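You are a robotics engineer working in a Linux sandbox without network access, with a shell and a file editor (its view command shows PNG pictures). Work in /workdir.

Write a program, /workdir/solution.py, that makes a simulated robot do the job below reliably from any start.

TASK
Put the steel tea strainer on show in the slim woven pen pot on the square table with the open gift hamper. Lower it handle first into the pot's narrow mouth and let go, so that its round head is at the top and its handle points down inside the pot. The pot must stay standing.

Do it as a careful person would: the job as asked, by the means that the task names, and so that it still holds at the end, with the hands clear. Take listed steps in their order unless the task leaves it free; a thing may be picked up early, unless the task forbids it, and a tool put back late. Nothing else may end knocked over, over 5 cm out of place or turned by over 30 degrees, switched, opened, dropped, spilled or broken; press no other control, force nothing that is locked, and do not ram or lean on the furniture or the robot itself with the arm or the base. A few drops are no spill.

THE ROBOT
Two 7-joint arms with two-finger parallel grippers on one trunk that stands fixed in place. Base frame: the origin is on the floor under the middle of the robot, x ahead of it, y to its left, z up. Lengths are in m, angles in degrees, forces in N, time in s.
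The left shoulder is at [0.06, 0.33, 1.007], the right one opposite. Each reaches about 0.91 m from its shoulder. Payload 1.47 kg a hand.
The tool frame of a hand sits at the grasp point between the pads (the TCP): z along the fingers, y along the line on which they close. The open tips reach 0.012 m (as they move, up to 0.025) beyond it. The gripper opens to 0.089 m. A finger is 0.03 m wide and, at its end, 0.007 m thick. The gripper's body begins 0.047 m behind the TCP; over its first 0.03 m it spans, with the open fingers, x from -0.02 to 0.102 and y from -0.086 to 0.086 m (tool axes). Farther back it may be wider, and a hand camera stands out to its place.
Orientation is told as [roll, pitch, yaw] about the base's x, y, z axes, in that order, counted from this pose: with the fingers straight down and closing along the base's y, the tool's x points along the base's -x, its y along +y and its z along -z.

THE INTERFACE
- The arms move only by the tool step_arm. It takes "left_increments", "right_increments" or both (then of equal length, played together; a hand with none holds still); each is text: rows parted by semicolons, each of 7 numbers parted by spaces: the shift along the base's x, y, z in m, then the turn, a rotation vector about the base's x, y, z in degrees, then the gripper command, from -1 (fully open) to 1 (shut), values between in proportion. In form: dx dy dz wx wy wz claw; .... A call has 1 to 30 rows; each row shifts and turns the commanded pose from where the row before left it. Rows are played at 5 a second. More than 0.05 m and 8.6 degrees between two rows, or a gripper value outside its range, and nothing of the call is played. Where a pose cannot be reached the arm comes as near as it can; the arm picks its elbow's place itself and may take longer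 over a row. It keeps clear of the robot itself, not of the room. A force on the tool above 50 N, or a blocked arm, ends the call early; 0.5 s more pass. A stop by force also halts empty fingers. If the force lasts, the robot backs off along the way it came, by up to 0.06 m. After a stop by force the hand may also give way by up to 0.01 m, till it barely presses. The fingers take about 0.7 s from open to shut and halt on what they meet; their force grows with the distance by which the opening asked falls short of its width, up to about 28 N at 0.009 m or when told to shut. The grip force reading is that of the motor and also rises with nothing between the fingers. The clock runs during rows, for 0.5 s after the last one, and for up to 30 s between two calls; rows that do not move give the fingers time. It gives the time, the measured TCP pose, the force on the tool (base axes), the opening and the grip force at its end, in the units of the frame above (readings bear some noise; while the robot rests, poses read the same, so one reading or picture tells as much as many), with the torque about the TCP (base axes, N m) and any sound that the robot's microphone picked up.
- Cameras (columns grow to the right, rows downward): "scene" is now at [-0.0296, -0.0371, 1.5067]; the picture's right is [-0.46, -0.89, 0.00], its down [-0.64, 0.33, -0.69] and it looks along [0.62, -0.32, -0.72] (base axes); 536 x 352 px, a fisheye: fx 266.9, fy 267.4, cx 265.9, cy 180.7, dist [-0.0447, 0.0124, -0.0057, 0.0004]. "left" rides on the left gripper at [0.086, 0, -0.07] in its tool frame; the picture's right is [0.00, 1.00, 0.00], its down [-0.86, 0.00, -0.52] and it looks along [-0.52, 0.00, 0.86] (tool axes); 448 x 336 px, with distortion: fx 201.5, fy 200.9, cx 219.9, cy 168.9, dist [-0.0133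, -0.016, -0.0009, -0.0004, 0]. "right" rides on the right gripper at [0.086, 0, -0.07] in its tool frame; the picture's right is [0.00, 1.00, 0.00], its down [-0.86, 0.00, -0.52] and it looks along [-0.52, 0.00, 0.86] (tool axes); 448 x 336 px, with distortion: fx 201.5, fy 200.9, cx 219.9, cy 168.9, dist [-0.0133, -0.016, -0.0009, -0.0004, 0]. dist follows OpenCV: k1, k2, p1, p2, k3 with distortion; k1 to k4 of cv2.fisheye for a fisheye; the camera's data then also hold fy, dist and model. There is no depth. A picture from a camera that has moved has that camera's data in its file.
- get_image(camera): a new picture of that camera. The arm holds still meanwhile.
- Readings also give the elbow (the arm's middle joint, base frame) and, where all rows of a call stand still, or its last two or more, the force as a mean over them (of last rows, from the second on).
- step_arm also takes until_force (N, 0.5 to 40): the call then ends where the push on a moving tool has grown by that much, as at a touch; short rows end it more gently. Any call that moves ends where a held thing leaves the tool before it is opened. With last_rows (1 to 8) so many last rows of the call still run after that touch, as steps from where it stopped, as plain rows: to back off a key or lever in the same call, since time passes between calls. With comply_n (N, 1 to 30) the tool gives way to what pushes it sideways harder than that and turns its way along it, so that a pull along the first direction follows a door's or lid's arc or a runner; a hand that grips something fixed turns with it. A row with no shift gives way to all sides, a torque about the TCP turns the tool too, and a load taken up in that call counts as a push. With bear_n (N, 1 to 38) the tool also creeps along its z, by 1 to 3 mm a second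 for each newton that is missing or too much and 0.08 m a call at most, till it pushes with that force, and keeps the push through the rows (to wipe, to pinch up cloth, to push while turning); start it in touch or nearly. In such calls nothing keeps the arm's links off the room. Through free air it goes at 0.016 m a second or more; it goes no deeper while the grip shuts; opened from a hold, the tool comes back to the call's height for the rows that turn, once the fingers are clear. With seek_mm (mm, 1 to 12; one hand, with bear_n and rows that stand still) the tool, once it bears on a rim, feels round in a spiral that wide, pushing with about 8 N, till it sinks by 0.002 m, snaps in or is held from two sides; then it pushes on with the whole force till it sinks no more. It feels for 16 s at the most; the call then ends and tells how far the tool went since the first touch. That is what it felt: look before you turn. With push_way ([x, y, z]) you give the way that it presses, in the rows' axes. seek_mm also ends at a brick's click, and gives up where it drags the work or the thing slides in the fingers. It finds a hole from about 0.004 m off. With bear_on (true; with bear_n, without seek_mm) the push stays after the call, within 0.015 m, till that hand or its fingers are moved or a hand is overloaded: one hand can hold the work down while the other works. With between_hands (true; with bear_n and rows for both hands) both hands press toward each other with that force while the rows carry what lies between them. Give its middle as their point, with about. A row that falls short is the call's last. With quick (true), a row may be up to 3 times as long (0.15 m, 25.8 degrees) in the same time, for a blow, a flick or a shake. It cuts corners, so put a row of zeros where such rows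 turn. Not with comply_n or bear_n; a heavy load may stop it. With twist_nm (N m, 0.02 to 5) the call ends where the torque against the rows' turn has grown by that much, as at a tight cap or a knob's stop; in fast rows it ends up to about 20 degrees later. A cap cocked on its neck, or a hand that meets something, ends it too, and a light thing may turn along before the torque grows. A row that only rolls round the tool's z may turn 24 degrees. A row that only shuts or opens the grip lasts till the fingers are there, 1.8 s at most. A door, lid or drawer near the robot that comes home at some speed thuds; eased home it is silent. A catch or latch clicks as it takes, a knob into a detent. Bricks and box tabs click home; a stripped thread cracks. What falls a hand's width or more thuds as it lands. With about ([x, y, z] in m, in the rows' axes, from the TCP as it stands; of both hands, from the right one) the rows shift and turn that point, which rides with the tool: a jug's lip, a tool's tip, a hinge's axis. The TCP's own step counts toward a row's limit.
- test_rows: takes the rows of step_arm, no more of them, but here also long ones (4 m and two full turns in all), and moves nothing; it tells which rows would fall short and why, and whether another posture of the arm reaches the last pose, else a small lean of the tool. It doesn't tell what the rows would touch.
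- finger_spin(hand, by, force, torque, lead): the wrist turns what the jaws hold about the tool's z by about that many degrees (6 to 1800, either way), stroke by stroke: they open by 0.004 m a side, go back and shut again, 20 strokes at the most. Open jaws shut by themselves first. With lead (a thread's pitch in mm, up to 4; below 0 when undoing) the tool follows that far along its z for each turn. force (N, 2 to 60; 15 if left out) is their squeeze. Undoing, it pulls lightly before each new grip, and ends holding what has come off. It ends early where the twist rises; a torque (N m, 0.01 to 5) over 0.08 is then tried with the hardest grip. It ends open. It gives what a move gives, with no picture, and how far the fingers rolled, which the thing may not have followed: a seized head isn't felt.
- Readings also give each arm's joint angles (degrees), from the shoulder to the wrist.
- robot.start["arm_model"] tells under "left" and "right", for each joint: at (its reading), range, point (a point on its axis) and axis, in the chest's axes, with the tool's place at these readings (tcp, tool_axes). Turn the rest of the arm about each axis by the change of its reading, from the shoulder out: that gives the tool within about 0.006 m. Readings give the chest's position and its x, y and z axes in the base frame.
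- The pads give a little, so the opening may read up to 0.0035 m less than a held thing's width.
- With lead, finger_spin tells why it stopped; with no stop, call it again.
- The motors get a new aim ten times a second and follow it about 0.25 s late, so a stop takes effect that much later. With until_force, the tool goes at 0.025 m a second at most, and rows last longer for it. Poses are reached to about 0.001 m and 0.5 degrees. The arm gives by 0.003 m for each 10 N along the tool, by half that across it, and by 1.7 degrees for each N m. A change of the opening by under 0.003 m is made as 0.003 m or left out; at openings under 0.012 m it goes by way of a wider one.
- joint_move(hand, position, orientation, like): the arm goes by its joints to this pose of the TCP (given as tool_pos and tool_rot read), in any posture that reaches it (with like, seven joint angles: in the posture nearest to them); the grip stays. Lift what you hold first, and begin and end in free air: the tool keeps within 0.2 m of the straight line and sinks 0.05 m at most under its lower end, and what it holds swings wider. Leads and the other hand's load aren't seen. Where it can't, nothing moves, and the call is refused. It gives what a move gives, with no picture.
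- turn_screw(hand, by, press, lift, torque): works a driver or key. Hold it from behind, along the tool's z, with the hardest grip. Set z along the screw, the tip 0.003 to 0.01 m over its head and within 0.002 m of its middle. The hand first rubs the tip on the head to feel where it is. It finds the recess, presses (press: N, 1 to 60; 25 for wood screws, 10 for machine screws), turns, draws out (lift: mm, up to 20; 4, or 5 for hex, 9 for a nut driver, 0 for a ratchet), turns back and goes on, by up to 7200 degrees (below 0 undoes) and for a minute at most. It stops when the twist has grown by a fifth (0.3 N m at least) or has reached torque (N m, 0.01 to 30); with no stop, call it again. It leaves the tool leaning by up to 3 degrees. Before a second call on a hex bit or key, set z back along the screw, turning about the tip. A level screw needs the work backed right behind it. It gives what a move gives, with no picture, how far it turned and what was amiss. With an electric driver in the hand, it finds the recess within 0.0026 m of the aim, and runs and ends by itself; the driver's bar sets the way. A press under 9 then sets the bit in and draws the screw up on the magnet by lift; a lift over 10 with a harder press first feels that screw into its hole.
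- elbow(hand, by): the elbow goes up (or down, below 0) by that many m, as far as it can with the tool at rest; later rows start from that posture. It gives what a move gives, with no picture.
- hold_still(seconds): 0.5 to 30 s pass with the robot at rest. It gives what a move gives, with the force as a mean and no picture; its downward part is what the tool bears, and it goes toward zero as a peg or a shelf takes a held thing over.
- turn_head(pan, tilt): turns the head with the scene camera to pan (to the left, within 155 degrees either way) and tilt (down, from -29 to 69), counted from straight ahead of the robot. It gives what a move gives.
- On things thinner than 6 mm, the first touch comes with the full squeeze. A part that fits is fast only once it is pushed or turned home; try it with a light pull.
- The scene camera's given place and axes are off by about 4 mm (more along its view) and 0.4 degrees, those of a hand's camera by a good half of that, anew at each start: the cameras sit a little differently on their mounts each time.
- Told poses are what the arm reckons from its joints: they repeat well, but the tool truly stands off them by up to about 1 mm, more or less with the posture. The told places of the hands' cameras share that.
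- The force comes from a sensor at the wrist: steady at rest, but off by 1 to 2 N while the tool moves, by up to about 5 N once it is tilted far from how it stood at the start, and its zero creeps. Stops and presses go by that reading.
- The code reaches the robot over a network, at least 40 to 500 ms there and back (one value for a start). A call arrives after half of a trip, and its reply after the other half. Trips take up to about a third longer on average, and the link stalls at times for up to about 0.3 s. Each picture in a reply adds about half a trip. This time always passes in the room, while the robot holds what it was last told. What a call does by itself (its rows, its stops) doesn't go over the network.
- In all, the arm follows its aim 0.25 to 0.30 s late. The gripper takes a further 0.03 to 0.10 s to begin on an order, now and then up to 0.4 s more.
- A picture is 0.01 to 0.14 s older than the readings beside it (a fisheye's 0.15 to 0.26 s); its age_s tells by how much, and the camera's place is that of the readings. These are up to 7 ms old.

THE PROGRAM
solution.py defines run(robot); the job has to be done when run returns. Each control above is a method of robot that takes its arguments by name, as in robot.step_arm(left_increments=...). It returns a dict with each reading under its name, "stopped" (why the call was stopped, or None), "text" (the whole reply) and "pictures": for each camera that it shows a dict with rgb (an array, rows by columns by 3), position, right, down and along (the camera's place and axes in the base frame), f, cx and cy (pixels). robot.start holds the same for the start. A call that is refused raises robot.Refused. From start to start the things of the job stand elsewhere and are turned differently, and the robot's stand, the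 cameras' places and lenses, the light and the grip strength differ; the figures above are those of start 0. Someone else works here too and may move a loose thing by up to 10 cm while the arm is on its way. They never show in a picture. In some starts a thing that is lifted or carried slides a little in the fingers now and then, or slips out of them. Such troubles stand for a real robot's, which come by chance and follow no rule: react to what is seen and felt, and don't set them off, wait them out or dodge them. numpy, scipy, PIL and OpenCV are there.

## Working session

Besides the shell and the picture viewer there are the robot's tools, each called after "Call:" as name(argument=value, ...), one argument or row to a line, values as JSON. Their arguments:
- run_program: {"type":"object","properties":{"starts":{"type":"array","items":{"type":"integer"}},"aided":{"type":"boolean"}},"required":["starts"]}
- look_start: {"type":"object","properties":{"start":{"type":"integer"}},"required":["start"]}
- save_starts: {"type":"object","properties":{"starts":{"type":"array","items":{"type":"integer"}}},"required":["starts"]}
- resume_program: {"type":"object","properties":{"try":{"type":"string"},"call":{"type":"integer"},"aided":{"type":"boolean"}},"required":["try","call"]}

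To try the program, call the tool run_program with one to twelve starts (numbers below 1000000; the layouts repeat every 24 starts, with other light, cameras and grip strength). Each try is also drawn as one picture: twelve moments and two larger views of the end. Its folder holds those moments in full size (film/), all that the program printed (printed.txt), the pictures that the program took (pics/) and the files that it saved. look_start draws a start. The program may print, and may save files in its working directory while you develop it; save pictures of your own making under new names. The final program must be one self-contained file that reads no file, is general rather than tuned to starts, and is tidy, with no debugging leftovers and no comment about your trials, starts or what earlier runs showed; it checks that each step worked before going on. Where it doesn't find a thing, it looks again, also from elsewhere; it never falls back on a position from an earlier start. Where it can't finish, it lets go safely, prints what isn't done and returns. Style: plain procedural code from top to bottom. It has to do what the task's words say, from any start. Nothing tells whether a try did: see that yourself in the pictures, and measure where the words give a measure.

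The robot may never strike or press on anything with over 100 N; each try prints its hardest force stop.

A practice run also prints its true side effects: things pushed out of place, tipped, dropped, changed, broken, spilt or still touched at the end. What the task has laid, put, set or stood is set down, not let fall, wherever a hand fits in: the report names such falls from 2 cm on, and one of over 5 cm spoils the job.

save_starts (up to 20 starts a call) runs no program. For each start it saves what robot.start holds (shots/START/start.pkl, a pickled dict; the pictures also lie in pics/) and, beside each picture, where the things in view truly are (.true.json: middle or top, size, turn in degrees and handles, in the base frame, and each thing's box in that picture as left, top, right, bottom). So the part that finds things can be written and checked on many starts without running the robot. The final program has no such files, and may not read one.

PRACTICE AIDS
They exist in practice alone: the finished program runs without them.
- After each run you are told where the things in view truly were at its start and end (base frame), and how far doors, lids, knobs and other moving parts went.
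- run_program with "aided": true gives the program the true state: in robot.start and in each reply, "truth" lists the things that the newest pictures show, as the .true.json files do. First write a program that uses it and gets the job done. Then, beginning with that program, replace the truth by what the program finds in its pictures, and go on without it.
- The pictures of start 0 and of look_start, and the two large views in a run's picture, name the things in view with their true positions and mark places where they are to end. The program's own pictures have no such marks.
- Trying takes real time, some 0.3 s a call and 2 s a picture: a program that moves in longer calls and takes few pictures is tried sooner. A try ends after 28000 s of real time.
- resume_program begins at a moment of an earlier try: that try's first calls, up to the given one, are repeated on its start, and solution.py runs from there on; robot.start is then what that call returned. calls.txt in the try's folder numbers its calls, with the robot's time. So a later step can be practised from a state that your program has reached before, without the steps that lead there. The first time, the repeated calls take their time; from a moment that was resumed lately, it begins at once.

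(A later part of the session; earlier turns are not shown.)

Call:
run_program(
  starts=[0],
  aided=true,
)

```text
start 0: the program ran to its end; ended at 14 s after 9 calls; force stops 0; side effects: none; picture: runs/003_start0/film.png
truly, at the start (base frame, m): tea strainer middle [0.675, 0.173, 0.65], turned -135.0 degrees; woven pen pot middle [0.701, -0.048, 0.683], turned 106.0 degrees; agarbatti stick middle [0.616, 0.05, 0.712], turned -135.0 degrees; incense box middle [0.774, -0.103, 0.737], turned -143.0 degrees; incense holder middle [0.61, 0.044, 0.641], turned -135.0 degrees
truly, at the end (base frame, m): tea strainer middle [0.675, 0.173, 0.65], turned -135.0 degrees; woven pen pot middle [0.701, -0.048, 0.683], turned 106.0 degrees; oval woven mat middle [0.665, 0.138, 0.623], turned -135.0 degrees; incense holder middle [0.61, 0.044, 0.641], turned -135.0 degrees; agarbatti stick middle [0.616, 0.05, 0.712], turned -135.0 degrees; snack jar middle [0.868, 0.228, 0.717], turned -170.0 degrees; snack jar middle [0.853, 0.151, 0.718], turned -162.0 degrees; hamper insert middle [0.879, 0.115, 0.654], turned -102.0 degrees; display table middle [0.817, 0.071, 0.31], turned -135.0 degrees; hamper box middle [0.906, 0.11, 0.672], turned -102.0 degrees; snack jar middle [0.837, 0.025, 0.726], turned -146.0 degrees; snack jar middle [0.932, 0.194, 0.736], turned -178.0 degrees; spice jar middle [0.893, 0.072, 0.725], turned -154.0 degrees; incense box middle [0.922, 0.127, 0.756], turned -115.0 degrees; incense box middle [0.774, -0.103, 0.737], turned -143.0 degrees; woven stool middle [0.481, 0.354, 0.216], turned -132.0 degrees
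0.7197]
left_tool_rot: [-0.4, -29.7, -44.4]
left_force: [-0.1, -0.6, 0.4]
left_torque: [0.08, -0.02, 0.05]
left_opening: 0.0888
left_gripper_force: 0.0
left_joint angles: [112.0, -95.6, -103.1, 115.0, -102.8, 50.9, -175.2]
left_elbow: [0.216, 0.5799, 0.9669]
right_tool_pos: [0.4462, -0.1221, 0.9897]
right_tool_rot: [0.0, 0.0, 0.0]
right_force: [-0.2, -0.5, 0.1]
right_torque: [0.07, -0.03, 0.0]
right_opening: 0.0888
right_gripper_force: 0.1
right_joint angles: [38.6, -6.8, -9.9, 120.5, -1.2, 66.2, -150.7]
right_elbow: [0.0789, -0.3269, 1.304]
left joints allow a turn about the tool's z of: [0.0, -350.0]
chest position: [-0.0001, 0.0001, 1.0069]
chest axes: [[1.0, 0.0001, 0.0], [-0.0001, 1.0, 0.0], [0.0, 0.0, 1.0]]
head pan, tilt: [-27.2, 46.0]
dict_keys(['stopped', 'text', 'time_s', 'left_tool_pos', 'left_tool_rot', 'left_force', 'left_torque', 'left_opening', 'left_gripper_force', 'left_joint angles', 'left_elbow', 'right_tool_pos', 'right_tool_rot', 'right_force', 'right_torque', 'right_opening', 'right_gripper_force', 'right_joint angles', 'right_elbow', "left joints allow a turn about the tool's z of", 'chest position', 'chest axes', 'head pan, tilt', 'truth', 'pictures']) []
time_s: 14.1
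left_tool_pos: [0.6255, 0.2434, 0.6505]
left_tool_rot: [0.2, -45.1, -45.4]
left_force: [0.2, -0.8, 0.6]
left_torque: [0.11, -0.01, 0.06]
left_opening: 0.0888
left_gripper_force: 0.1
left_joint angles: [111.9, -98.8, -119.6, 108.3, -112.5, 20.4, -176.0]
left_elbow: [0.2089, 0.578, 0.936]
right_tool_pos: [0.4462, -0.1221, 0.9897]
right_tool_rot: [0.0, 0.0, 0.0]
right_force: [0.1, -0.4, 0.1]
right_torque: [0.06, 0.02, 0.0]
right_opening: 0.0888
right_gripper_force: 0.2
right_joint angles: [38.6, -6.8, -9.8, 120.5, -1.3, 66.2, -150.7]
right_elbow: [0.0789, -0.3269, 1.304]
left joints allow a turn about the tool's z of: [90.0, -360.0]
chest position: [0.0, 0.0001, 1.0069]
chest axes: [[1.0, 0.0001, 0.0], [-0.0001, 1.0, 0.0], [0.0, 0.0, 1.0]]
head pan, tilt: [-27.2, 46.0]
dict_keys(['stopped', 'text', 'time_s', 'left_tool_pos', 'left_tool_rot', 'left_force', 'left_torque', 'left_opening', 'left_gripper_force', 'left_joint angles', 'left_elbow', 'right_tool_pos', 'right_tool_rot', 'right_force', 'right_torque', 'right_opening', 'right_gripper_force', 'right_joint angles', 'right_elbow', "left joints allow a turn about the tool's z of", 'chest position', 'chest axes', 'head pan, tilt', 'truth', 'pictures']) []
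taken dict_keys(['stopped', 'text', 'taken', 'truth', 'pictures'])
```

```bash
cd /workdir; sed -i "s/    print(r\['text'\]); print(r.keys.*/    print(r[h+'_tool_pos'],r[h+'_tool_rot'],r[h+'_joint angles'],r['stopped']); robot.get_image(camera=h)/" solution.py; head -30 runs/003_start0/printed.txt; cat runs/003_start0/calls.txt; ls -R runs/003_start0
```

```text
[{'name': 'tea strainer', 'centre': [0.675, 0.173, 0.65], 'size': [0.184, 0.065, 0.047], 'yaw': -135.0, 'tilt': 0, 'foot_top_z': [0.626, 0.673], 'handles': [[0.704, 0.202, 0.64]]}, {'name': 'woven pen pot', 'centre': [0.701, -0.048, 0.683], 'size': [0.074, 0.072, 0.125], 'yaw': 106.0, 'tilt': 0, 'foot_top_z': [0.62, 0.745]}, {'name': 'agarbatti stick', 'centre': [0.616, 0.05, 0.712], 'size': [0.003, 0.003, 0.15], 'yaw': -135.0, 'tilt': 8, 'foot_top_z': [0.637, 0.786]}, {'name': 'incense box', 'centre': [0.774, -0.103, 0.737], 'size': [0.055, 0.026, 0.235], 'yaw': -143.0, 'tilt': 0, 'foot_top_z': [0.62, 0.855]}, {'name': 'incense holder', 'centre': [0.61, 0.044, 0.641], 'size': [0.09, 0.09, 0.03], 'yaw': -135.0, 'tilt': 0, 'foot_top_z': [0.626, 0.656]}]
time_s: 2.4
left_tool_pos: [0.6553, 0.1931, 0.8491]
left_tool_rot: [-0.1, 0.1, 0.1]
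left_force: [-0.1, -0.3, -0.1]
left_torque: [0.02, -0.02, -0.01]
left_opening: 0.0888
left_gripper_force: 0.1
left_joint angles: [149.1, -54.5, -115.9, 86.6, -50.5, 71.4, -139.4]
left_elbow: [0.3, 0.4188, 1.159]
right_tool_pos: [0.4463, -0.122, 0.9896]
right_tool_rot: [0.0, 0.0, 0.0]
right_force: [0.2, 0.0, -0.1]
right_torque: [0.0, 0.02, 0.0]
right_opening: 0.0888
right_gripper_force: 0.1
right_joint angles: [38.6, -6.8, -9.8, 120.5, -1.3, 66.2, -150.7]
right_elbow: [0.0791, -0.3269, 1.304]
left joints allow a turn about the tool's z of: [40.0, -330.0]
chest position: [0.0001, 0.0001, 1.0069]
chest axes: [[1.0, -0.0001, 0.0], [0.0001, 1.0, 0.0], [0.0, 0.0, 1.0]]
head pan, tilt: [-27.2, 46.0]
dict_keys(['stopped', 'text', 'time_s', 'left_tool_pos', 'left_tool_rot', 'left_force', 'left_torque', 'left_opening', 'left_gripper_force', 'left_joint angles', 'left_elbow', 'right_tool_pos', 'right_tool_rot', 'right_force', 'right_torque', 'right_opening', 'right_gripper_force', 'right_joint angles', 'right_elbow', "left joints allow a turn about the tool's z of", 'chest position', 'chest axes', 'head pan, tilt', 'truth', 'pictures']) []
time_s: 4.5
left_tool_pos: [0.6951, 0.1938, 0.7706]
left_tool_rot: [0.2, -0.1, 45.1]
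left_force: [-0.4, -0.2, 0.8]
left_torque: [0.03, -0.06, 0.0]
left_opening: 0.0888
left_gripper_force: 0.0
1 2.4 s step_arm
2 4.5 s step_arm
3 5.7 s step_arm
4 7.1 s step_arm
5 10.4 s step_arm
6 11.2 s step_arm
7 12.8 s step_arm
8 14.1 s step_arm
9 14.1 s get_image
runs/003_start0:
calls.txt
film
film.png
pics
printed.txt
solution.py

runs/003_start0/film:
00_0s.png
01_0s.png
02_6s.png
03_6s.png
04_6s.png
05_6s.png
06_11s.png
07_11s.png
08_11s.png
09_11s.png
10_14s.png
11_14s.png

runs/003_start0/pics:
000_left.json
000_left.png
000_right.json
000_right.png
000_scene.json
000_scene.png
011_left.json
011_left.png
```

Call:
run_program(
  starts=[0],
  aided=true,
)

```text
start 0: the program ran to its end; ended at 15 s after 17 calls; force stops 0; side effects: none; picture: runs/004_start0/film.png
truly, at the start (base frame, m): tea strainer middle [0.675, 0.173, 0.65], turned -135.0 degrees; woven pen pot middle [0.701, -0.048, 0.683], turned 106.0 degrees; agarbatti stick middle [0.616, 0.05, 0.712], turned -135.0 degrees; incense box middle [0.774, -0.103, 0.737], turned -143.0 degrees; incense holder middle [0.61, 0.044, 0.641], turned -135.0 degrees
truly, at the end (base frame, m): tea strainer middle [0.688, 0.149, 0.65], turned -131.0 degrees; woven pen pot middle [0.701, -0.048, 0.683], turned 106.0 degrees; oval woven mat middle [0.665, 0.138, 0.623], turned -135.0 degrees; incense holder middle [0.61, 0.044, 0.641], turned -135.0 degrees; agarbatti stick middle [0.616, 0.05, 0.712], turned -135.0 degrees; snack jar middle [0.868, 0.228, 0.717], turned -170.0 degrees; snack jar middle [0.853, 0.151, 0.718], turned -162.0 degrees; hamper insert middle [0.879, 0.115, 0.654], turned -102.0 degrees; display table middle [0.817, 0.071, 0.31], turned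 -135.0 degrees; hamper box middle [0.906, 0.11, 0.672], turned -102.0 degrees; snack jar middle [0.837, 0.025, 0.726], turned -146.0 degrees; snack jar middle [0.932, 0.194, 0.736], turned -178.0 degrees; spice jar middle [0.893, 0.072, 0.725], turned -154.0 degrees; incense box middle [0.922, 0.127, 0.756], turned -115.0 degrees; incense box middle [0.774, -0.103, 0.737], turned -143.0 degrees; woven stool middle [0.481, 0.354, 0.216], turned -132.0 degrees
[{'name': 'tea strainer', 'centre': [0.675, 0.173, 0.65], 'size': [0.184, 0.065, 0.047], 'yaw': -135.0, 'tilt': 0, 'foot_top_z': [0.626, 0.673], 'handles': [[0.704, 0.202, 0.64]]}, {'name': 'woven pen pot', 'centre': [0.701, -0.048, 0.683], 'size': [0.074, 0.072, 0.125], 'yaw': 106.0, 'tilt': 0, 'foot_top_z': [0.62, 0.745]}, {'name': 'agarbatti stick', 'centre': [0.616, 0.05, 0.712], 'size': [0.003, 0.003, 0.15], 'yaw': -135.0, 'tilt': 8, 'foot_top_z': [0.637, 0.786]}, {'name': 'incense box', 'centre': [0.774, -0.103, 0.737], 'size': [0.055, 0.026, 0.235], 'yaw': -143.0, 'tilt': 0, 'foot_top_z': [0.62, 0.855]}, {'name': 'incense holder', 'centre': [0.61, 0.044, 0.641], 'size': [0.09, 0.09, 0.03], 'yaw': -135.0, 'tilt': 0, 'foot_top_z': [0.626, 0.656]}]
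[0.6553, 0.1931, 0.8491] [-0.1, 0.1, 0.1] [149.1, -54.5, -115.9, 86.6, -50.5, 71.4, -139.4] None
[0.6953, 0.1934, 0.7698] [0.2, 0.1, 44.9] [159.8, -62.2, -128.7, 75.5, -49.5, 65.5, -99.0] None
[0.6953, 0.193, 0.7104] [0.0, -0.1, 44.7] [161.0, -68.1, -131.0, 74.8, -53.5, 60.7, -97.6] None
[0.6941, 0.1934, 0.8004] [0.0, -0.2, 45.2] [158.9, -59.4, -127.0, 76.0, -48.1, 67.7, -98.9] None
[0.6759, 0.194, 0.8007] [-0.1, 0.0, -42.5] [147.1, -88.5, -85.5, 79.6, -89.3, 94.7, -175.7] None
[0.6756, 0.193, 0.7918] [-0.2, 0.0, -42.2] [147.1, -90.8, -84.3, 79.9, -91.6, 95.5, -175.3] None
[0.6235, 0.2423, 0.7198] [0.5, -29.9, -45.4] [112.2, -94.0, -104.1, 115.2, -102.6, 49.2, -175.2] None
[0.6263, 0.2435, 0.6499] [-0.2, -44.9, -45.1] [112.4, -98.2, -119.9, 108.0, -111.7, 20.0, -175.9] None
taken dict_keys(['stopped', 'text', 'taken', 'truth', 'pictures'])
```

```bash
cd /workdir; ls runs/004_start0/pics; cat > mont.py <<'E'
import sys,cv2,numpy as np
def mont(files,out,cols=3,s=1.3):
    ims=[]
    for f in files:
        im=cv2.imread(f) if isinstance(f,str) else f
        im=cv2.resize(im,(int(448*s),int(336*s)),interpolation=cv2.INTER_CUBIC)
        if isinstance(f,str): cv2.putText(im,f.replace('runs/','').replace('pics/',''),(3,12),0,0.45,(0,255,0),1)
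        ims.append(im)
    while len(ims)%cols: ims.append(ims[0]*0)
    cv2.imwrite(out,np.vstack([np.hstack(ims[i:i+cols]) for i in range(0,len(ims),cols)]))
if __name__=='__main__':
    mont(sys.argv[3:],'pics/m.png',int(sys.argv[1]),float(sys.argv[2]))
E
python3 mont.py 3 1.3 $(ls runs/004_start0/pics/*left.png | tail -n +2)
```

```text
000_left.json
000_left.png
000_right.json
000_right.png
000_scene.json
000_scene.png
002_left.json
002_left.png
004_left.json
004_left.png
007_left.json
007_left.png
009_left.json
009_left.png
011_left.json
011_left.png
014_left.json
014_left.png
016_left.json
016_left.png
018_left.json
018_left.png
019_left.json
019_left.png
```

View /workdir/pics/m.png

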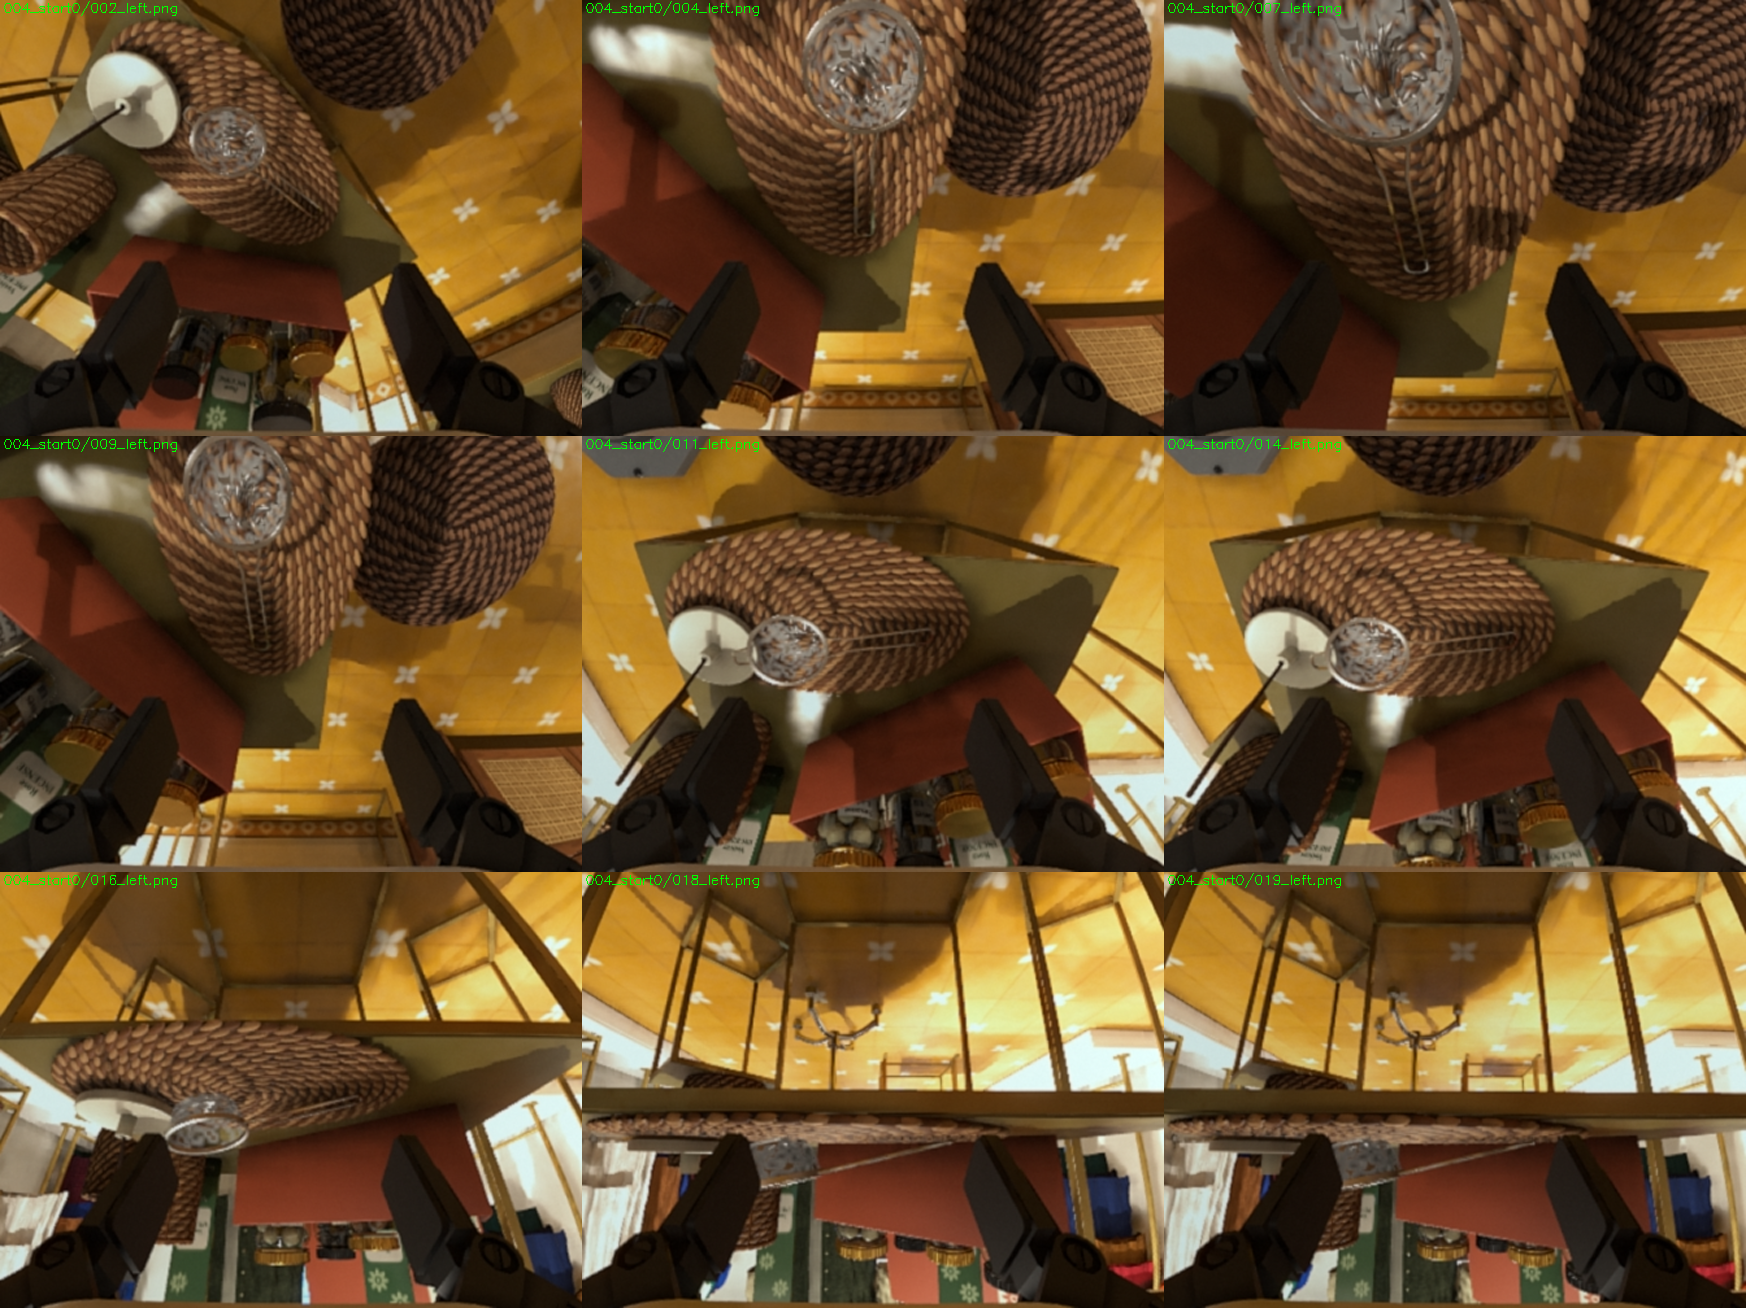

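View /workdir/runs/004_start0/film.png

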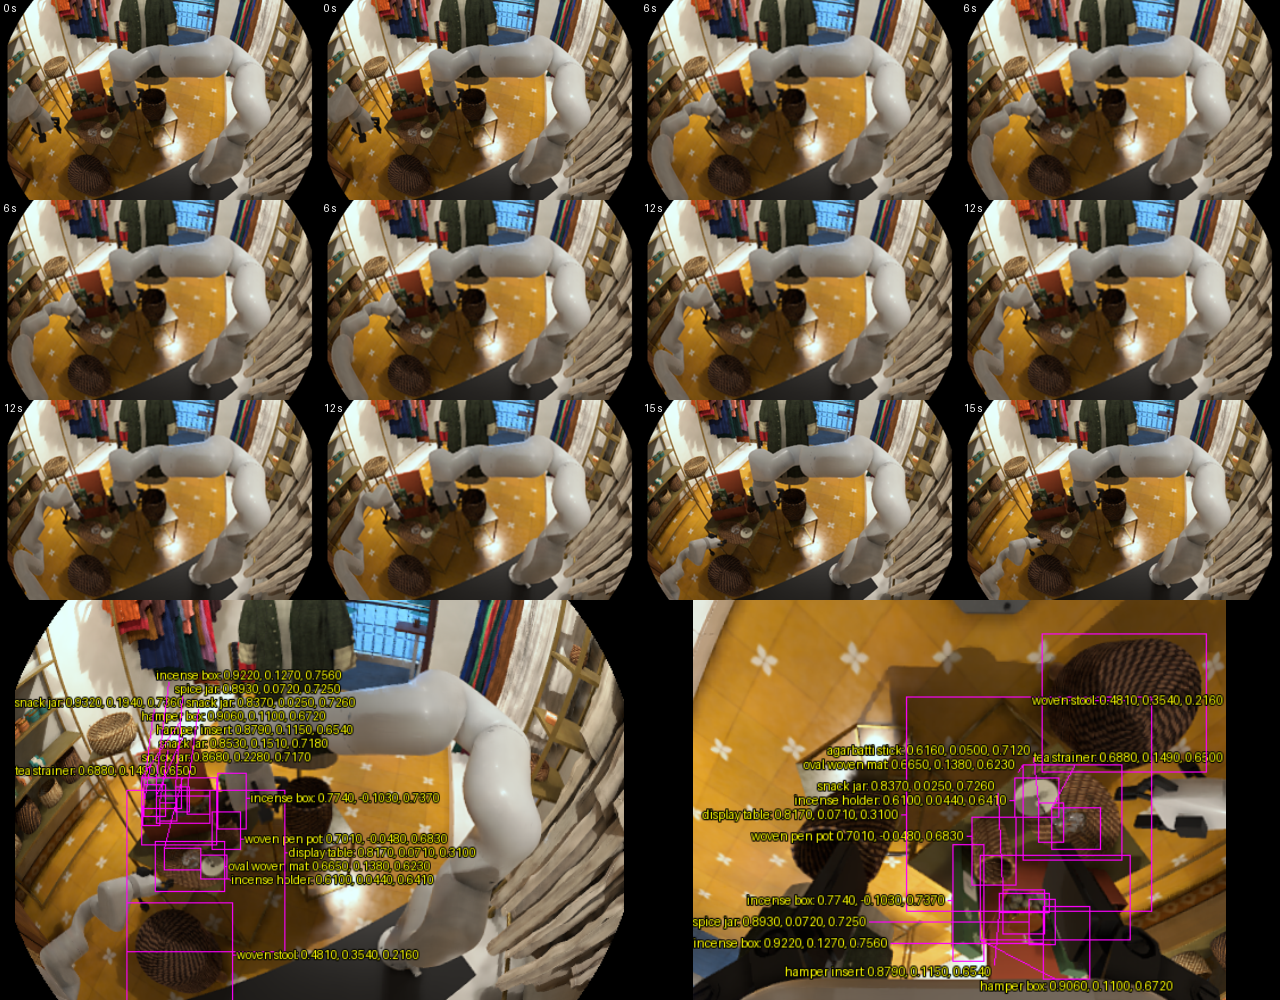

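```bash
cd /workdir; cat > reach.py <<'E'
import pickle, json, numpy as np
for s in range(24):
    T={}
    for c in ['scene','left','right']:
        for t in json.load(open(f'shots/{s}/pics/000_{c}.true.json'))['things']: T[t['name']]=t
    c=np.array(T['tea strainer']['centre']); H=c+[-0.033,-0.033,0.013]; P=np.array(T['woven pen pot']['centre']); P[2]=0.77
    L=np.array([.06,.33,1.007]);R=L*[1,-1,1]
    f=lambda a,b:'%.3f/%.3f/%4.0f'%(np.linalg.norm((a-b)[:2]),np.linalg.norm(a-b),np.degrees(np.arctan2(*(a-b)[1::-1])))
    print(s,'head L',f(H,L),'R',f(H,R),' pot L',f(P,L),'R',f(P,R),' pot-head',np.round((P-H)[:2],3))
d=pickle.load(open('shots/0/start.pkl','rb'))
for h in ['left','right']:
    m=d['arm_model'][h]; p=np.array(m['point'])
    print(np.linalg.norm(p[3]-p[0]),np.linalg.norm(p[4]-p[3]),np.linalg.norm(np.array(m['tcp'])-p[4]),np.array(m['tcp'])-p[4])
E
python3 reach.py; python3 -c "
import cv2,numpy as np
a=cv2.imread('runs/004_start0/pics/018_left.png')[150:270,90:350]
b=cv2.imread('runs/004_start0/pics/011_left.png')[110:230,50:310]
c=cv2.imread('runs/004_start0/pics/007_left.png')[0:240,60:260]
l=cv2.resize(np.vstack([a,b]),None,fx=4,fy=4,interpolation=cv2.INTER_CUBIC); r=cv2.resize(c,None,fx=4,fy=4,interpolation=cv2.INTER_CUBIC)
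cv2.imwrite('pics/m.png',(255*(np.hstack([l,r])/255.)**0.75).astype(np.uint8))"
```

```text
0 head L 0.612/0.702/ -18 R 0.748/0.823/  39  pot L 0.744/0.781/ -31 R 0.700/0.739/  24  pot-head [ 0.059 -0.188]
1 head L 0.622/0.711/ -27 R 0.672/0.755/  34  pot L 0.767/0.802/ -38 R 0.629/0.672/  17  pot-head [ 0.046 -0.195]
2 head L 0.774/0.847/ -24 R 0.787/0.859/  26  pot L 0.913/0.944/ -33 R 0.779/0.814/  12  pot-head [ 0.056 -0.187]
3 head L 0.674/0.757/ -27 R 0.698/0.778/  31  pot L 0.819/0.852/ -37 R 0.673/0.713/  14  pot-head [ 0.051 -0.19 ]
4 head L 0.633/0.720/ -24 R 0.704/0.784/  35  pot L 0.781/0.817/ -35 R 0.675/0.716/  18  pot-head [ 0.063 -0.189]
5 head L 0.701/0.781/ -26 R 0.722/0.799/  29  pot L 0.851/0.883/ -34 R 0.734/0.771/  15  pot-head [ 0.079 -0.162]
6 head L 0.675/0.757/ -27 R 0.701/0.781/  31  pot L 0.825/0.859/ -34 R 0.709/0.748/  16  pot-head [ 0.079 -0.162]
7 head L 0.672/0.755/ -27 R 0.693/0.773/  30  pot L 0.824/0.857/ -35 R 0.702/0.741/  16  pot-head [ 0.079 -0.162]
8 head L 0.809/0.879/ -29 R 0.760/0.835/  21  pot L 0.961/0.990/ -35 R 0.797/0.831/   8  pot-head [ 0.079 -0.161]
9 head L 0.761/0.836/ -12 R 0.895/0.959/  34  pot L 0.876/0.907/ -23 R 0.868/0.900/  22  pot-head [ 0.063 -0.178]
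10 head L 0.617/0.706/ -28 R 0.655/0.740/  34  pot L 0.763/0.799/ -37 R 0.642/0.685/  18  pot-head [ 0.067 -0.166]
11 head L 0.803/0.873/ -25 R 0.798/0.869/  24  pot L 0.949/0.978/ -32 R 0.824/0.858/  11  pot-head [ 0.079 -0.161]
12 head L 0.742/0.818/ -15 R 0.859/0.926/  33  pot L 0.849/0.881/ -27 R 0.806/0.840/  20  pot-head [ 0.039 -0.196]
13 head L 0.731/0.808/ -23 R 0.773/0.846/  29  pot L 0.874/0.905/ -30 R 0.784/0.819/  16  pot-head [ 0.079 -0.161]
14 head L 0.709/0.788/ -32 R 0.665/0.748/  25  pot L 0.864/0.895/ -42 R 0.652/0.694/   8  pot-head [ 0.045 -0.197]
15 head L 0.658/0.742/ -15 R 0.801/0.872/  38  pot L 0.791/0.826/ -28 R 0.758/0.794/  23  pot-head [ 0.065 -0.197]
16 head L 0.713/0.791/ -19 R 0.798/0.869/  32  pot L 0.845/0.877/ -31 R 0.761/0.797/  17  pot-head [ 0.052 -0.2  ]
17 head L 0.725/0.803/ -17 R 0.824/0.893/  33  pot L 0.858/0.890/ -26 R 0.823/0.856/  20  pot-head [ 0.079 -0.161]
18 head L 0.631/0.719/ -24 R 0.705/0.784/  35  pot L 0.777/0.812/ -32 R 0.700/0.739/  20  pot-head [ 0.079 -0.161]
19 head L 0.557/0.655/ -15 R 0.745/0.820/  44  pot L 0.688/0.728/ -29 R 0.685/0.725/  29  pot-head [ 0.064 -0.188]
20 head L 0.664/0.748/ -25 R 0.712/0.791/  32  pot L 0.797/0.832/ -36 R 0.669/0.709/  16  pot-head [ 0.04  -0.193]
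21 head L 0.514/0.619/  -5 R 0.797/0.868/  50  pot L 0.600/0.645/ -25 R 0.679/0.719/  37  pot-head [ 0.032 -0.205]
22 head L 0.623/0.712/ -26 R 0.677/0.759/  34  pot L 0.774/0.809/ -35 R 0.674/0.715/  19  pot-head [ 0.079 -0.162]
23 head L 0.768/0.842/ -20 R 0.826/0.895/  29  pot L 0.918/0.948/ -29 R 0.834/0.867/  15  pot-head [ 0.082 -0.182]
0.29767109365875616 0.35115418266055154 0.2583426213384079 [ 0.0589 -0.0491 -0.2467]
0.29771479640756854 0.3511990034154425 0.25821796994012636 [ 0.0662  0.0372 -0.2468]
```

View /workdir/pics/m.png

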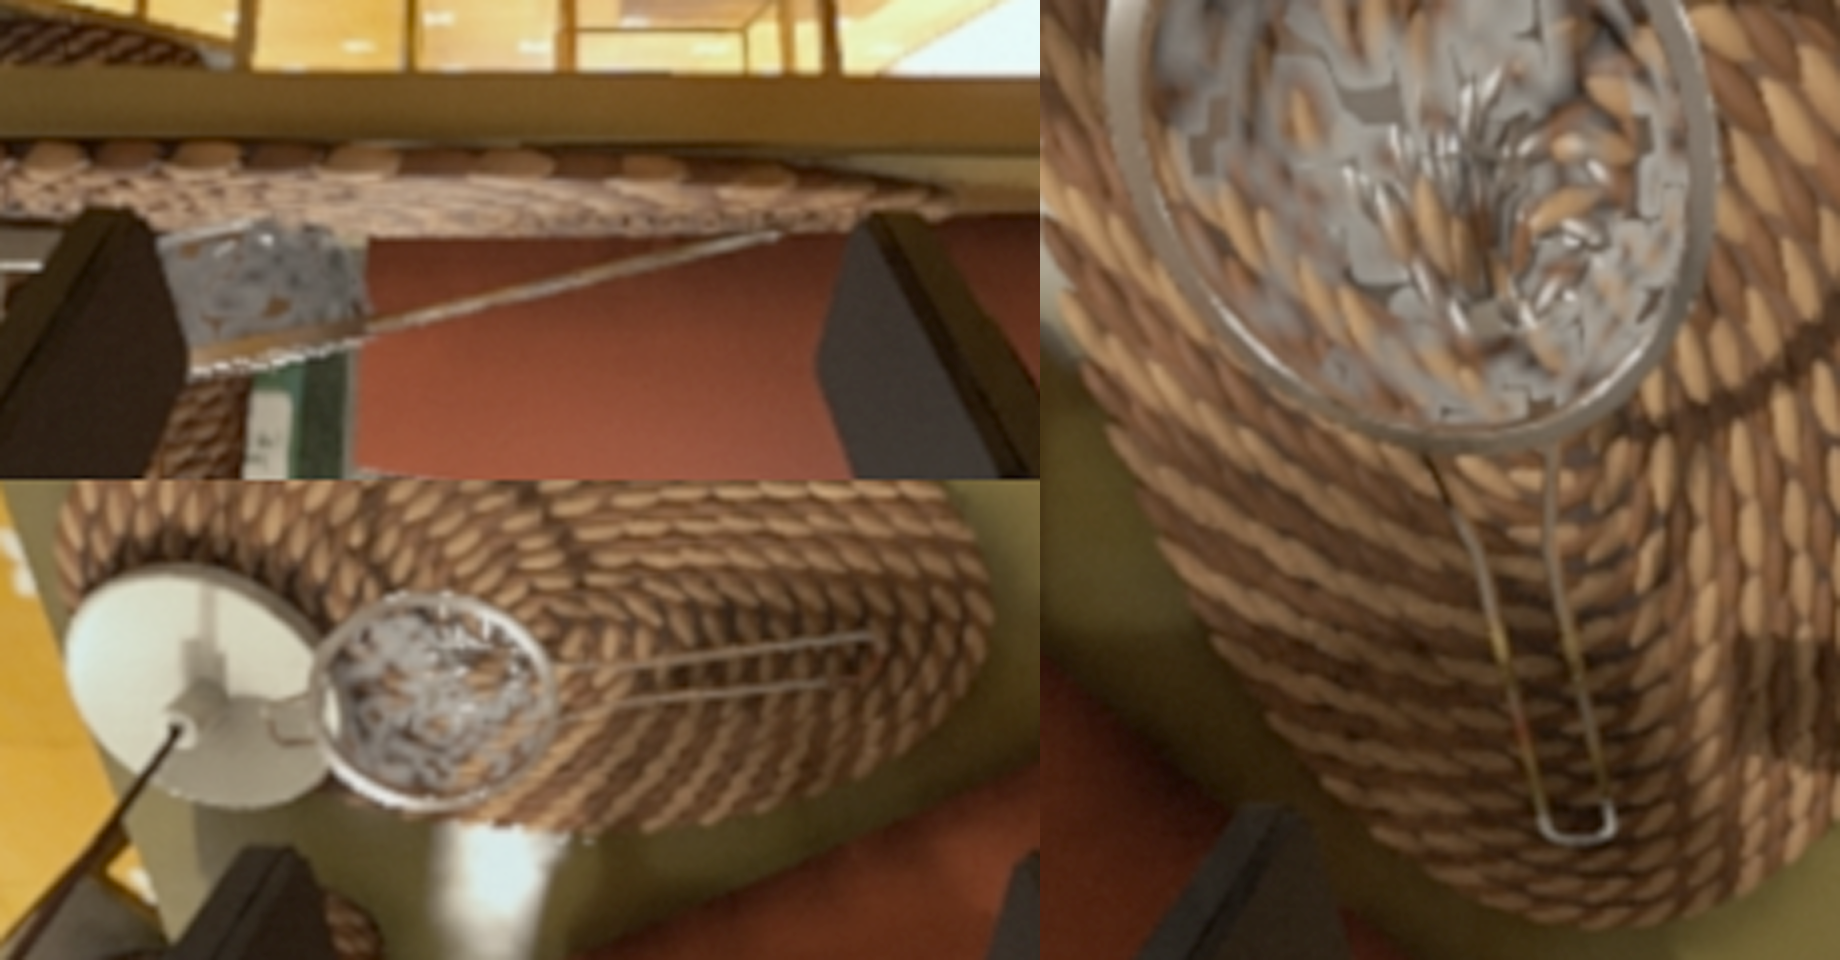

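```bash
cd /workdir; cat > base.py <<'E'
import numpy as np, cv2, pickle
from scipy.spatial.transform import Rotation as Rot
R0=np.diag([-1.,1,-1])
def E(*a): return Rot.from_euler('xyz',a,degrees=True).as_matrix()@R0
def pose(r,h):
    return np.array(r[h+'_tool_pos']), E(*r[h+'_tool_rot'])
S={}
def move(robot,h,p,R,g=-1,pic=True,**kw):
    r=S.get('r',robot.start)
    p0,Ra=pose(r,h)
    w=Rot.from_matrix(R@Ra.T).as_rotvec(degrees=True); d=np.array(p)-p0
    n=int(max(1,np.ceil(np.linalg.norm(d)/0.03),np.ceil(np.linalg.norm(w)/7)))
    row=' '.join('%.5f'%v for v in [*(d/n),*(w/n),g])
    r=robot.step_arm(**{h+'_increments':';'.join([row]*n+['0 0 0 0 0 0 %f'%g])},**kw)
    S['r']=r
    p1,R1=pose(r,h)
    print(h,r['time_s'],r[h+'_tool_pos'],r[h+'_tool_rot'],r[h+'_joint angles'],r['stopped'],'err %.4f %.1f'%(np.linalg.norm(p1-p),np.degrees(Rot.from_matrix(R@R1.T).magnitude())),r[h+'_opening'],r[h+'_force'])
    if pic: robot.get_image(camera=h)
    return r
E
cat base.py > solution.py; cat >> solution.py <<'E'
def run(robot):
    r=robot.start
    T={t['name']:t for t in r['truth']}
    c=np.array(T['tea strainer']['centre']); P=np.array(T['woven pen pot']['centre']); P[2]=0.745
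    move(robot,'right',P+[0,0,0.2],E(0,0,0))
    move(robot,'right',P+[0,0,0.14],E(0,0,0))
    move(robot,'right',P+[0.0,0,0.14],E(0,20,20))
    move(robot,'right',P+[-0.02,-0.0,0.06],E(0,0,20))
    move(robot,'right',P+[-0.1,-0.05,0.08],E(0,-20,20))
    move(robot,'right',P+[-0.15,-0.06,0.04],E(0,-50,20))
    move(robot,'right',P+[-0.17,-0.09,0.0],E(0,-55,40))
    move(robot,'right',P+[-0.17,-0.09,0.15],E(0,0,0))
    q=np.array([0.5,-0.1,0.95])
    move(robot,'right',q,E(0,0,0),pic=False)
    move(robot,'left',q+[0.0,0.22,0.08],E(0,-59,-90))
    move(robot,'right',q,E(0,0,0),g=1,pic=False);robot.get_image(camera='left')
    move(robot,'right',q,E(0,0,90),g=1,pic=False);robot.get_image(camera='left')
    move(robot,'right',q,E(0,0,90),g=-1,pic=False);robot.get_image(camera='left')
    print(robot.test_rows(right_increments='0.4 0 0 0 0 0 -1; 0 0 0 0 0 90 -1;0 0 0 0 0 90 -1;0 0 0 0 0 90 -1;0 0 0 0 0 90 -1'))
    print(robot.test_rows(right_increments='0.1 0 0 0 0 0 -1'))
    print(S['r']['text'])
E
```

```text
(no output)
```

Call:
run_program(
  starts=[1],
  aided=true,
)

```text
start 1: the program ran to its end; ended at 29 s after 27 calls; force stops 0; side effects: none; picture: runs/005_start1/film.png
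truly, at the start (base frame, m): tea strainer middle [0.648, 0.082, 0.65], turned -135.0 degrees; woven pen pot middle [0.661, -0.146, 0.683], turned 170.0 degrees; incense box middle [0.747, -0.194, 0.737], turned -143.0 degrees; agarbatti stick middle [0.588, -0.041, 0.712], turned -135.0 degrees; incense holder middle [0.582, -0.047, 0.641], turned -135.0 degrees; snack jar middle [0.809, -0.066, 0.726], turned -146.0 degrees
truly, at the end (base frame, m): tea strainer middle [0.648, 0.082, 0.65], turned -135.0 degrees; woven pen pot middle [0.691, -0.152, 0.683], turned 170.0 degrees; agarbatti stick middle [0.588, -0.041, 0.712], turned -135.0 degrees; incense holder middle [0.582, -0.047, 0.641], turned -135.0 degrees; incense box middle [0.747, -0.194, 0.737], turned -143.0 degrees; snack jar middle [0.809, -0.066, 0.726], turned -146.0 degrees; oval woven mat middle [0.638, 0.047, 0.623], turned -135.0 degrees; snack jar middle [0.826, 0.06, 0.718], turned -162.0 degrees; spice jar middle [0.865, -0.02, 0.725], turned -154.0 degrees
e last pose)', 'right hand would fall short': 'row 1 (row 1: joint 7 at its end (1 is at the shoulder); short by 0.1 m and 0.0 degrees; another posture of the arm reaches the last pose)', 'truth': [{'name': 'tea strainer', 'centre': [0.648, 0.082, 0.65], 'size': [0.184, 0.065, 0.047], 'yaw': -135.0, 'tilt': 0, 'foot_top_z': [0.626, 0.673], 'handles': [[0.676, 0.111, 0.64]]}, {'name': 'woven pen pot', 'centre': [0.691, -0.152, 0.683], 'size': [0.074, 0.072, 0.125], 'yaw': 170.0, 'tilt': 0, 'foot_top_z': [0.62, 0.745]}, {'name': 'agarbatti stick', 'centre': [0.588, -0.041, 0.712], 'size': [0.003, 0.003, 0.15], 'yaw': -135.0, 'tilt': 8, 'foot_top_z': [0.637, 0.786]}, {'name': 'incense holder', 'centre': [0.582, -0.047, 0.641], 'size':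 [0.09, 0.09, 0.03], 'yaw': -135.0, 'tilt': 0, 'foot_top_z': [0.626, 0.656]}, {'name': 'incense box', 'centre': [0.747, -0.194, 0.737], 'size': [0.055, 0.026, 0.235], 'yaw': -143.0, 'tilt': 0, 'foot_top_z': [0.62, 0.855]}, {'name': 'snack jar', 'centre': [0.809, -0.066, 0.726], 'size': [0.078, 0.078, 0.085], 'yaw': -146.0, 'tilt': 0, 'foot_top_z': [0.684, 0.769]}, {'name': 'oval woven mat', 'centre': [0.638, 0.047, 0.623], 'size': [0.308, 0.176, 0.006], 'yaw': -135.0, 'tilt': 0, 'foot_top_z': [0.62, 0.626]}, {'name': 'snack jar', 'centre': [0.826, 0.06, 0.718], 'size': [0.056, 0.056, 0.068], 'yaw': -162.0, 'tilt': 0, 'foot_top_z': [0.684, 0.752]}, {'name': 'spice jar', 'centre': [0.865, -0.02, 0.725], 'size': [0.056, 0.056, 0.082], 'yaw': -154.0, 'tilt': 0, 'foot_top_z': [0.684, 0.766]}], 'pictures': {}}
time_s: 28.1
left_tool_pos: [0.4833, 0.1277, 1.0326]
left_tool_rot: [-12.8, -44.5, -58.9]
left_force: [-0.1, 0.2, -0.4]
left_torque: [-0.04, -0.02, 0.01]
left_opening: 0.0887
left_gripper_force: 0.0
left_joint angles: [123.6, -115.5, -52.6, 129.9, -80.0, 88.7, -175.5]
left_elbow: [0.2489, 0.539, 0.9101]
right_tool_pos: [0.4997, -0.1002, 0.95]
right_tool_rot: [0.3, -0.1, 71.7]
right_force: [0.0, -0.1, 0.3]
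right_torque: [0.03, -0.02, -0.01]
right_opening: 0.0876
right_gripper_force: 0.0
right_joint angles: [153.1, -98.3, -54.9, 105.5, -88.7, 125.8, -175.3]
right_elbow: [0.3419, -0.425, 0.995]
right hand out of reach, approached as far as the arm can: row 1 (row 1: joint 7 at its end (1 is at the shoulder); short by 0.0 m and 6.0 degrees)
right joints allow a turn about the tool's z of: [350.0, 0.0]
chest position: [-0.0, -0.0001, 1.0069]
chest axes: [[1.0, 0.0, 0.0], [0.0, 1.0, 0.0], [0.0, 0.0, 1.0]]
head pan, tilt: [-12.9, 43.8]
```

```bash
cd /workdir; head -14 runs/005_start1/printed.txt | cut -c1-700; python3 mont.py 4 1.0 $(ls runs/005_start1/pics/*t.png | tail -n +3)
```

```text
right 2.2 [0.6614, -0.146, 0.9446] [0.0, 0.1, 0.1] [159.0, -49.9, -115.6, 72.7, -43.9, 83.0, -140.9] None err 0.0006 0.1 0.0887 [0.2, -0.2, 0.0]
right 3.8 [0.6605, -0.1463, 0.8854] [0.0, 0.0, 0.1] [157.7, -52.5, -118.1, 78.9, -46.2, 75.6, -139.0] None err 0.0007 0.1 0.0887 [0.0, 0.2, 0.0]
right 5.8 [0.6598, -0.1464, 0.884] [-0.6, 16.3, 16.2] [175.4, -76.1, -93.4, 39.2, -73.4, 114.2, -159.7] None err 0.0016 5.2 0.0887 [-0.3, -0.5, -0.5]
right 7.5 [0.641, -0.1463, 0.8058] [0.2, 0.0, 20.1] [147.7, -83.1, -90.2, 86.5, -83.0, 90.0, -145.9] None err 0.0009 0.2 0.0887 [0.0, 0.2, 0.0]
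right 9.6 [0.5605, -0.196, 0.8249] [0.1, -20.1, 19.9] [116.1, -84.1, -87.3, 128.1, -98.1, 74.3, -133.5] None err 0.0005 0.2 0.0887 [-0.1, 0.0, -0.1]
right 11.7 [0.511, -0.205, 0.7852] [-0.1, -49.9, 19.9] [93.8, -92.8, -107.7, 150.6, -150.2, 53.3, -117.0] None err 0.0010 0.2 0.0887 [-0.2, 0.1, -0.2]
right 13.4 [0.4912, -0.2371, 0.7446] [-0.1, -54.9, 40.2] [90.0, -85.3, -120.8, 139.2, -150.4, 15.9, -134.8] None err 0.0012 0.2 0.0887 [-0.1, 0.1, 0.2]
right 16.5 [0.4914, -0.2352, 0.895] [-0.2, 0.0, 0.0] [109.2, -49.5, -83.4, 125.5, -52.7, 72.4, -128.9] None err 0.0009 0.2 0.0887 [0.3, 0.1, 0.1]
right 18.6 [0.4998, -0.0999, 0.95] [0.2, -0.2, -0.1] [134.4, -44.0, -87.9, 109.8, -45.5, 77.0, -120.1] None err 0.0002 0.3 0.0887 [0.3, -0.1, 0.2]
left 22.6 [0.4833, 0.1278, 1.0327] [-12.8, -44.5, -58.9] [123.6, -115.5, -52.6, 129.9, -80.0, 88.8, -175.5] None err 0.0186 26.6 0.0887 [-0.2, 0.3, -0.3]
right 23.9 [0.4998, -0.0996, 0.9499] [-0.2, -0.1, 0.1] [135.0, -43.9, -88.3, 109.4, -45.5, 77.4, -120.2] None err 0.0005 0.2 0.0 [-0.2, -0.2, 0.4]
right 27.0 [0.4998, -0.0997, 0.9494] [0.3, -0.1, 71.6] [149.8, -93.2, -59.5, 105.6, -84.2, 120.1, -175.5] None err 0.0007 18.4 0.0 [0.0, 0.0, -0.3]
right 28.1 [0.4997, -0.1002, 0.95] [0.3, -0.1, 71.7] [153.1, -98.3, -54.9, 105.5, -88.7, 125.8, -175.3] None err 0.0004 18.3 0.0876 [0.0, -0.1, 0.3]
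{'stopped': None, 'text': 'right hand would fall short: row 1, 2, 3, 4, 5 (row 1: joint 7 at its end (1 is at the shoulder); short by 0.4 m and 0.0 degrees; no clear posture reaches the last pose from here)', 'right hand would fall short': 'row 1, 2, 3, 4, 5 (row 1: joint 7 at its end (1 is at the shoulder); short by 0.4 m and 0.0 degrees; no clear posture reaches the last pose from here)', 'truth': [{'name': 'tea strainer', 'centre': [0.648, 0.082, 0.65], 'size': [0.184, 0.065, 0.047], 'yaw': -135.0, 'tilt': 0, 'foot_top_z': [0.626, 0.673], 'handles': [[0.676, 0.111, 0.64]]}, {'name': 'woven pen pot', 'centre': [0.691, -0.152, 0.683], 'size': [0.074, 0.072, 0.125], 'yaw': 170.0, 'tilt': 0, 
```

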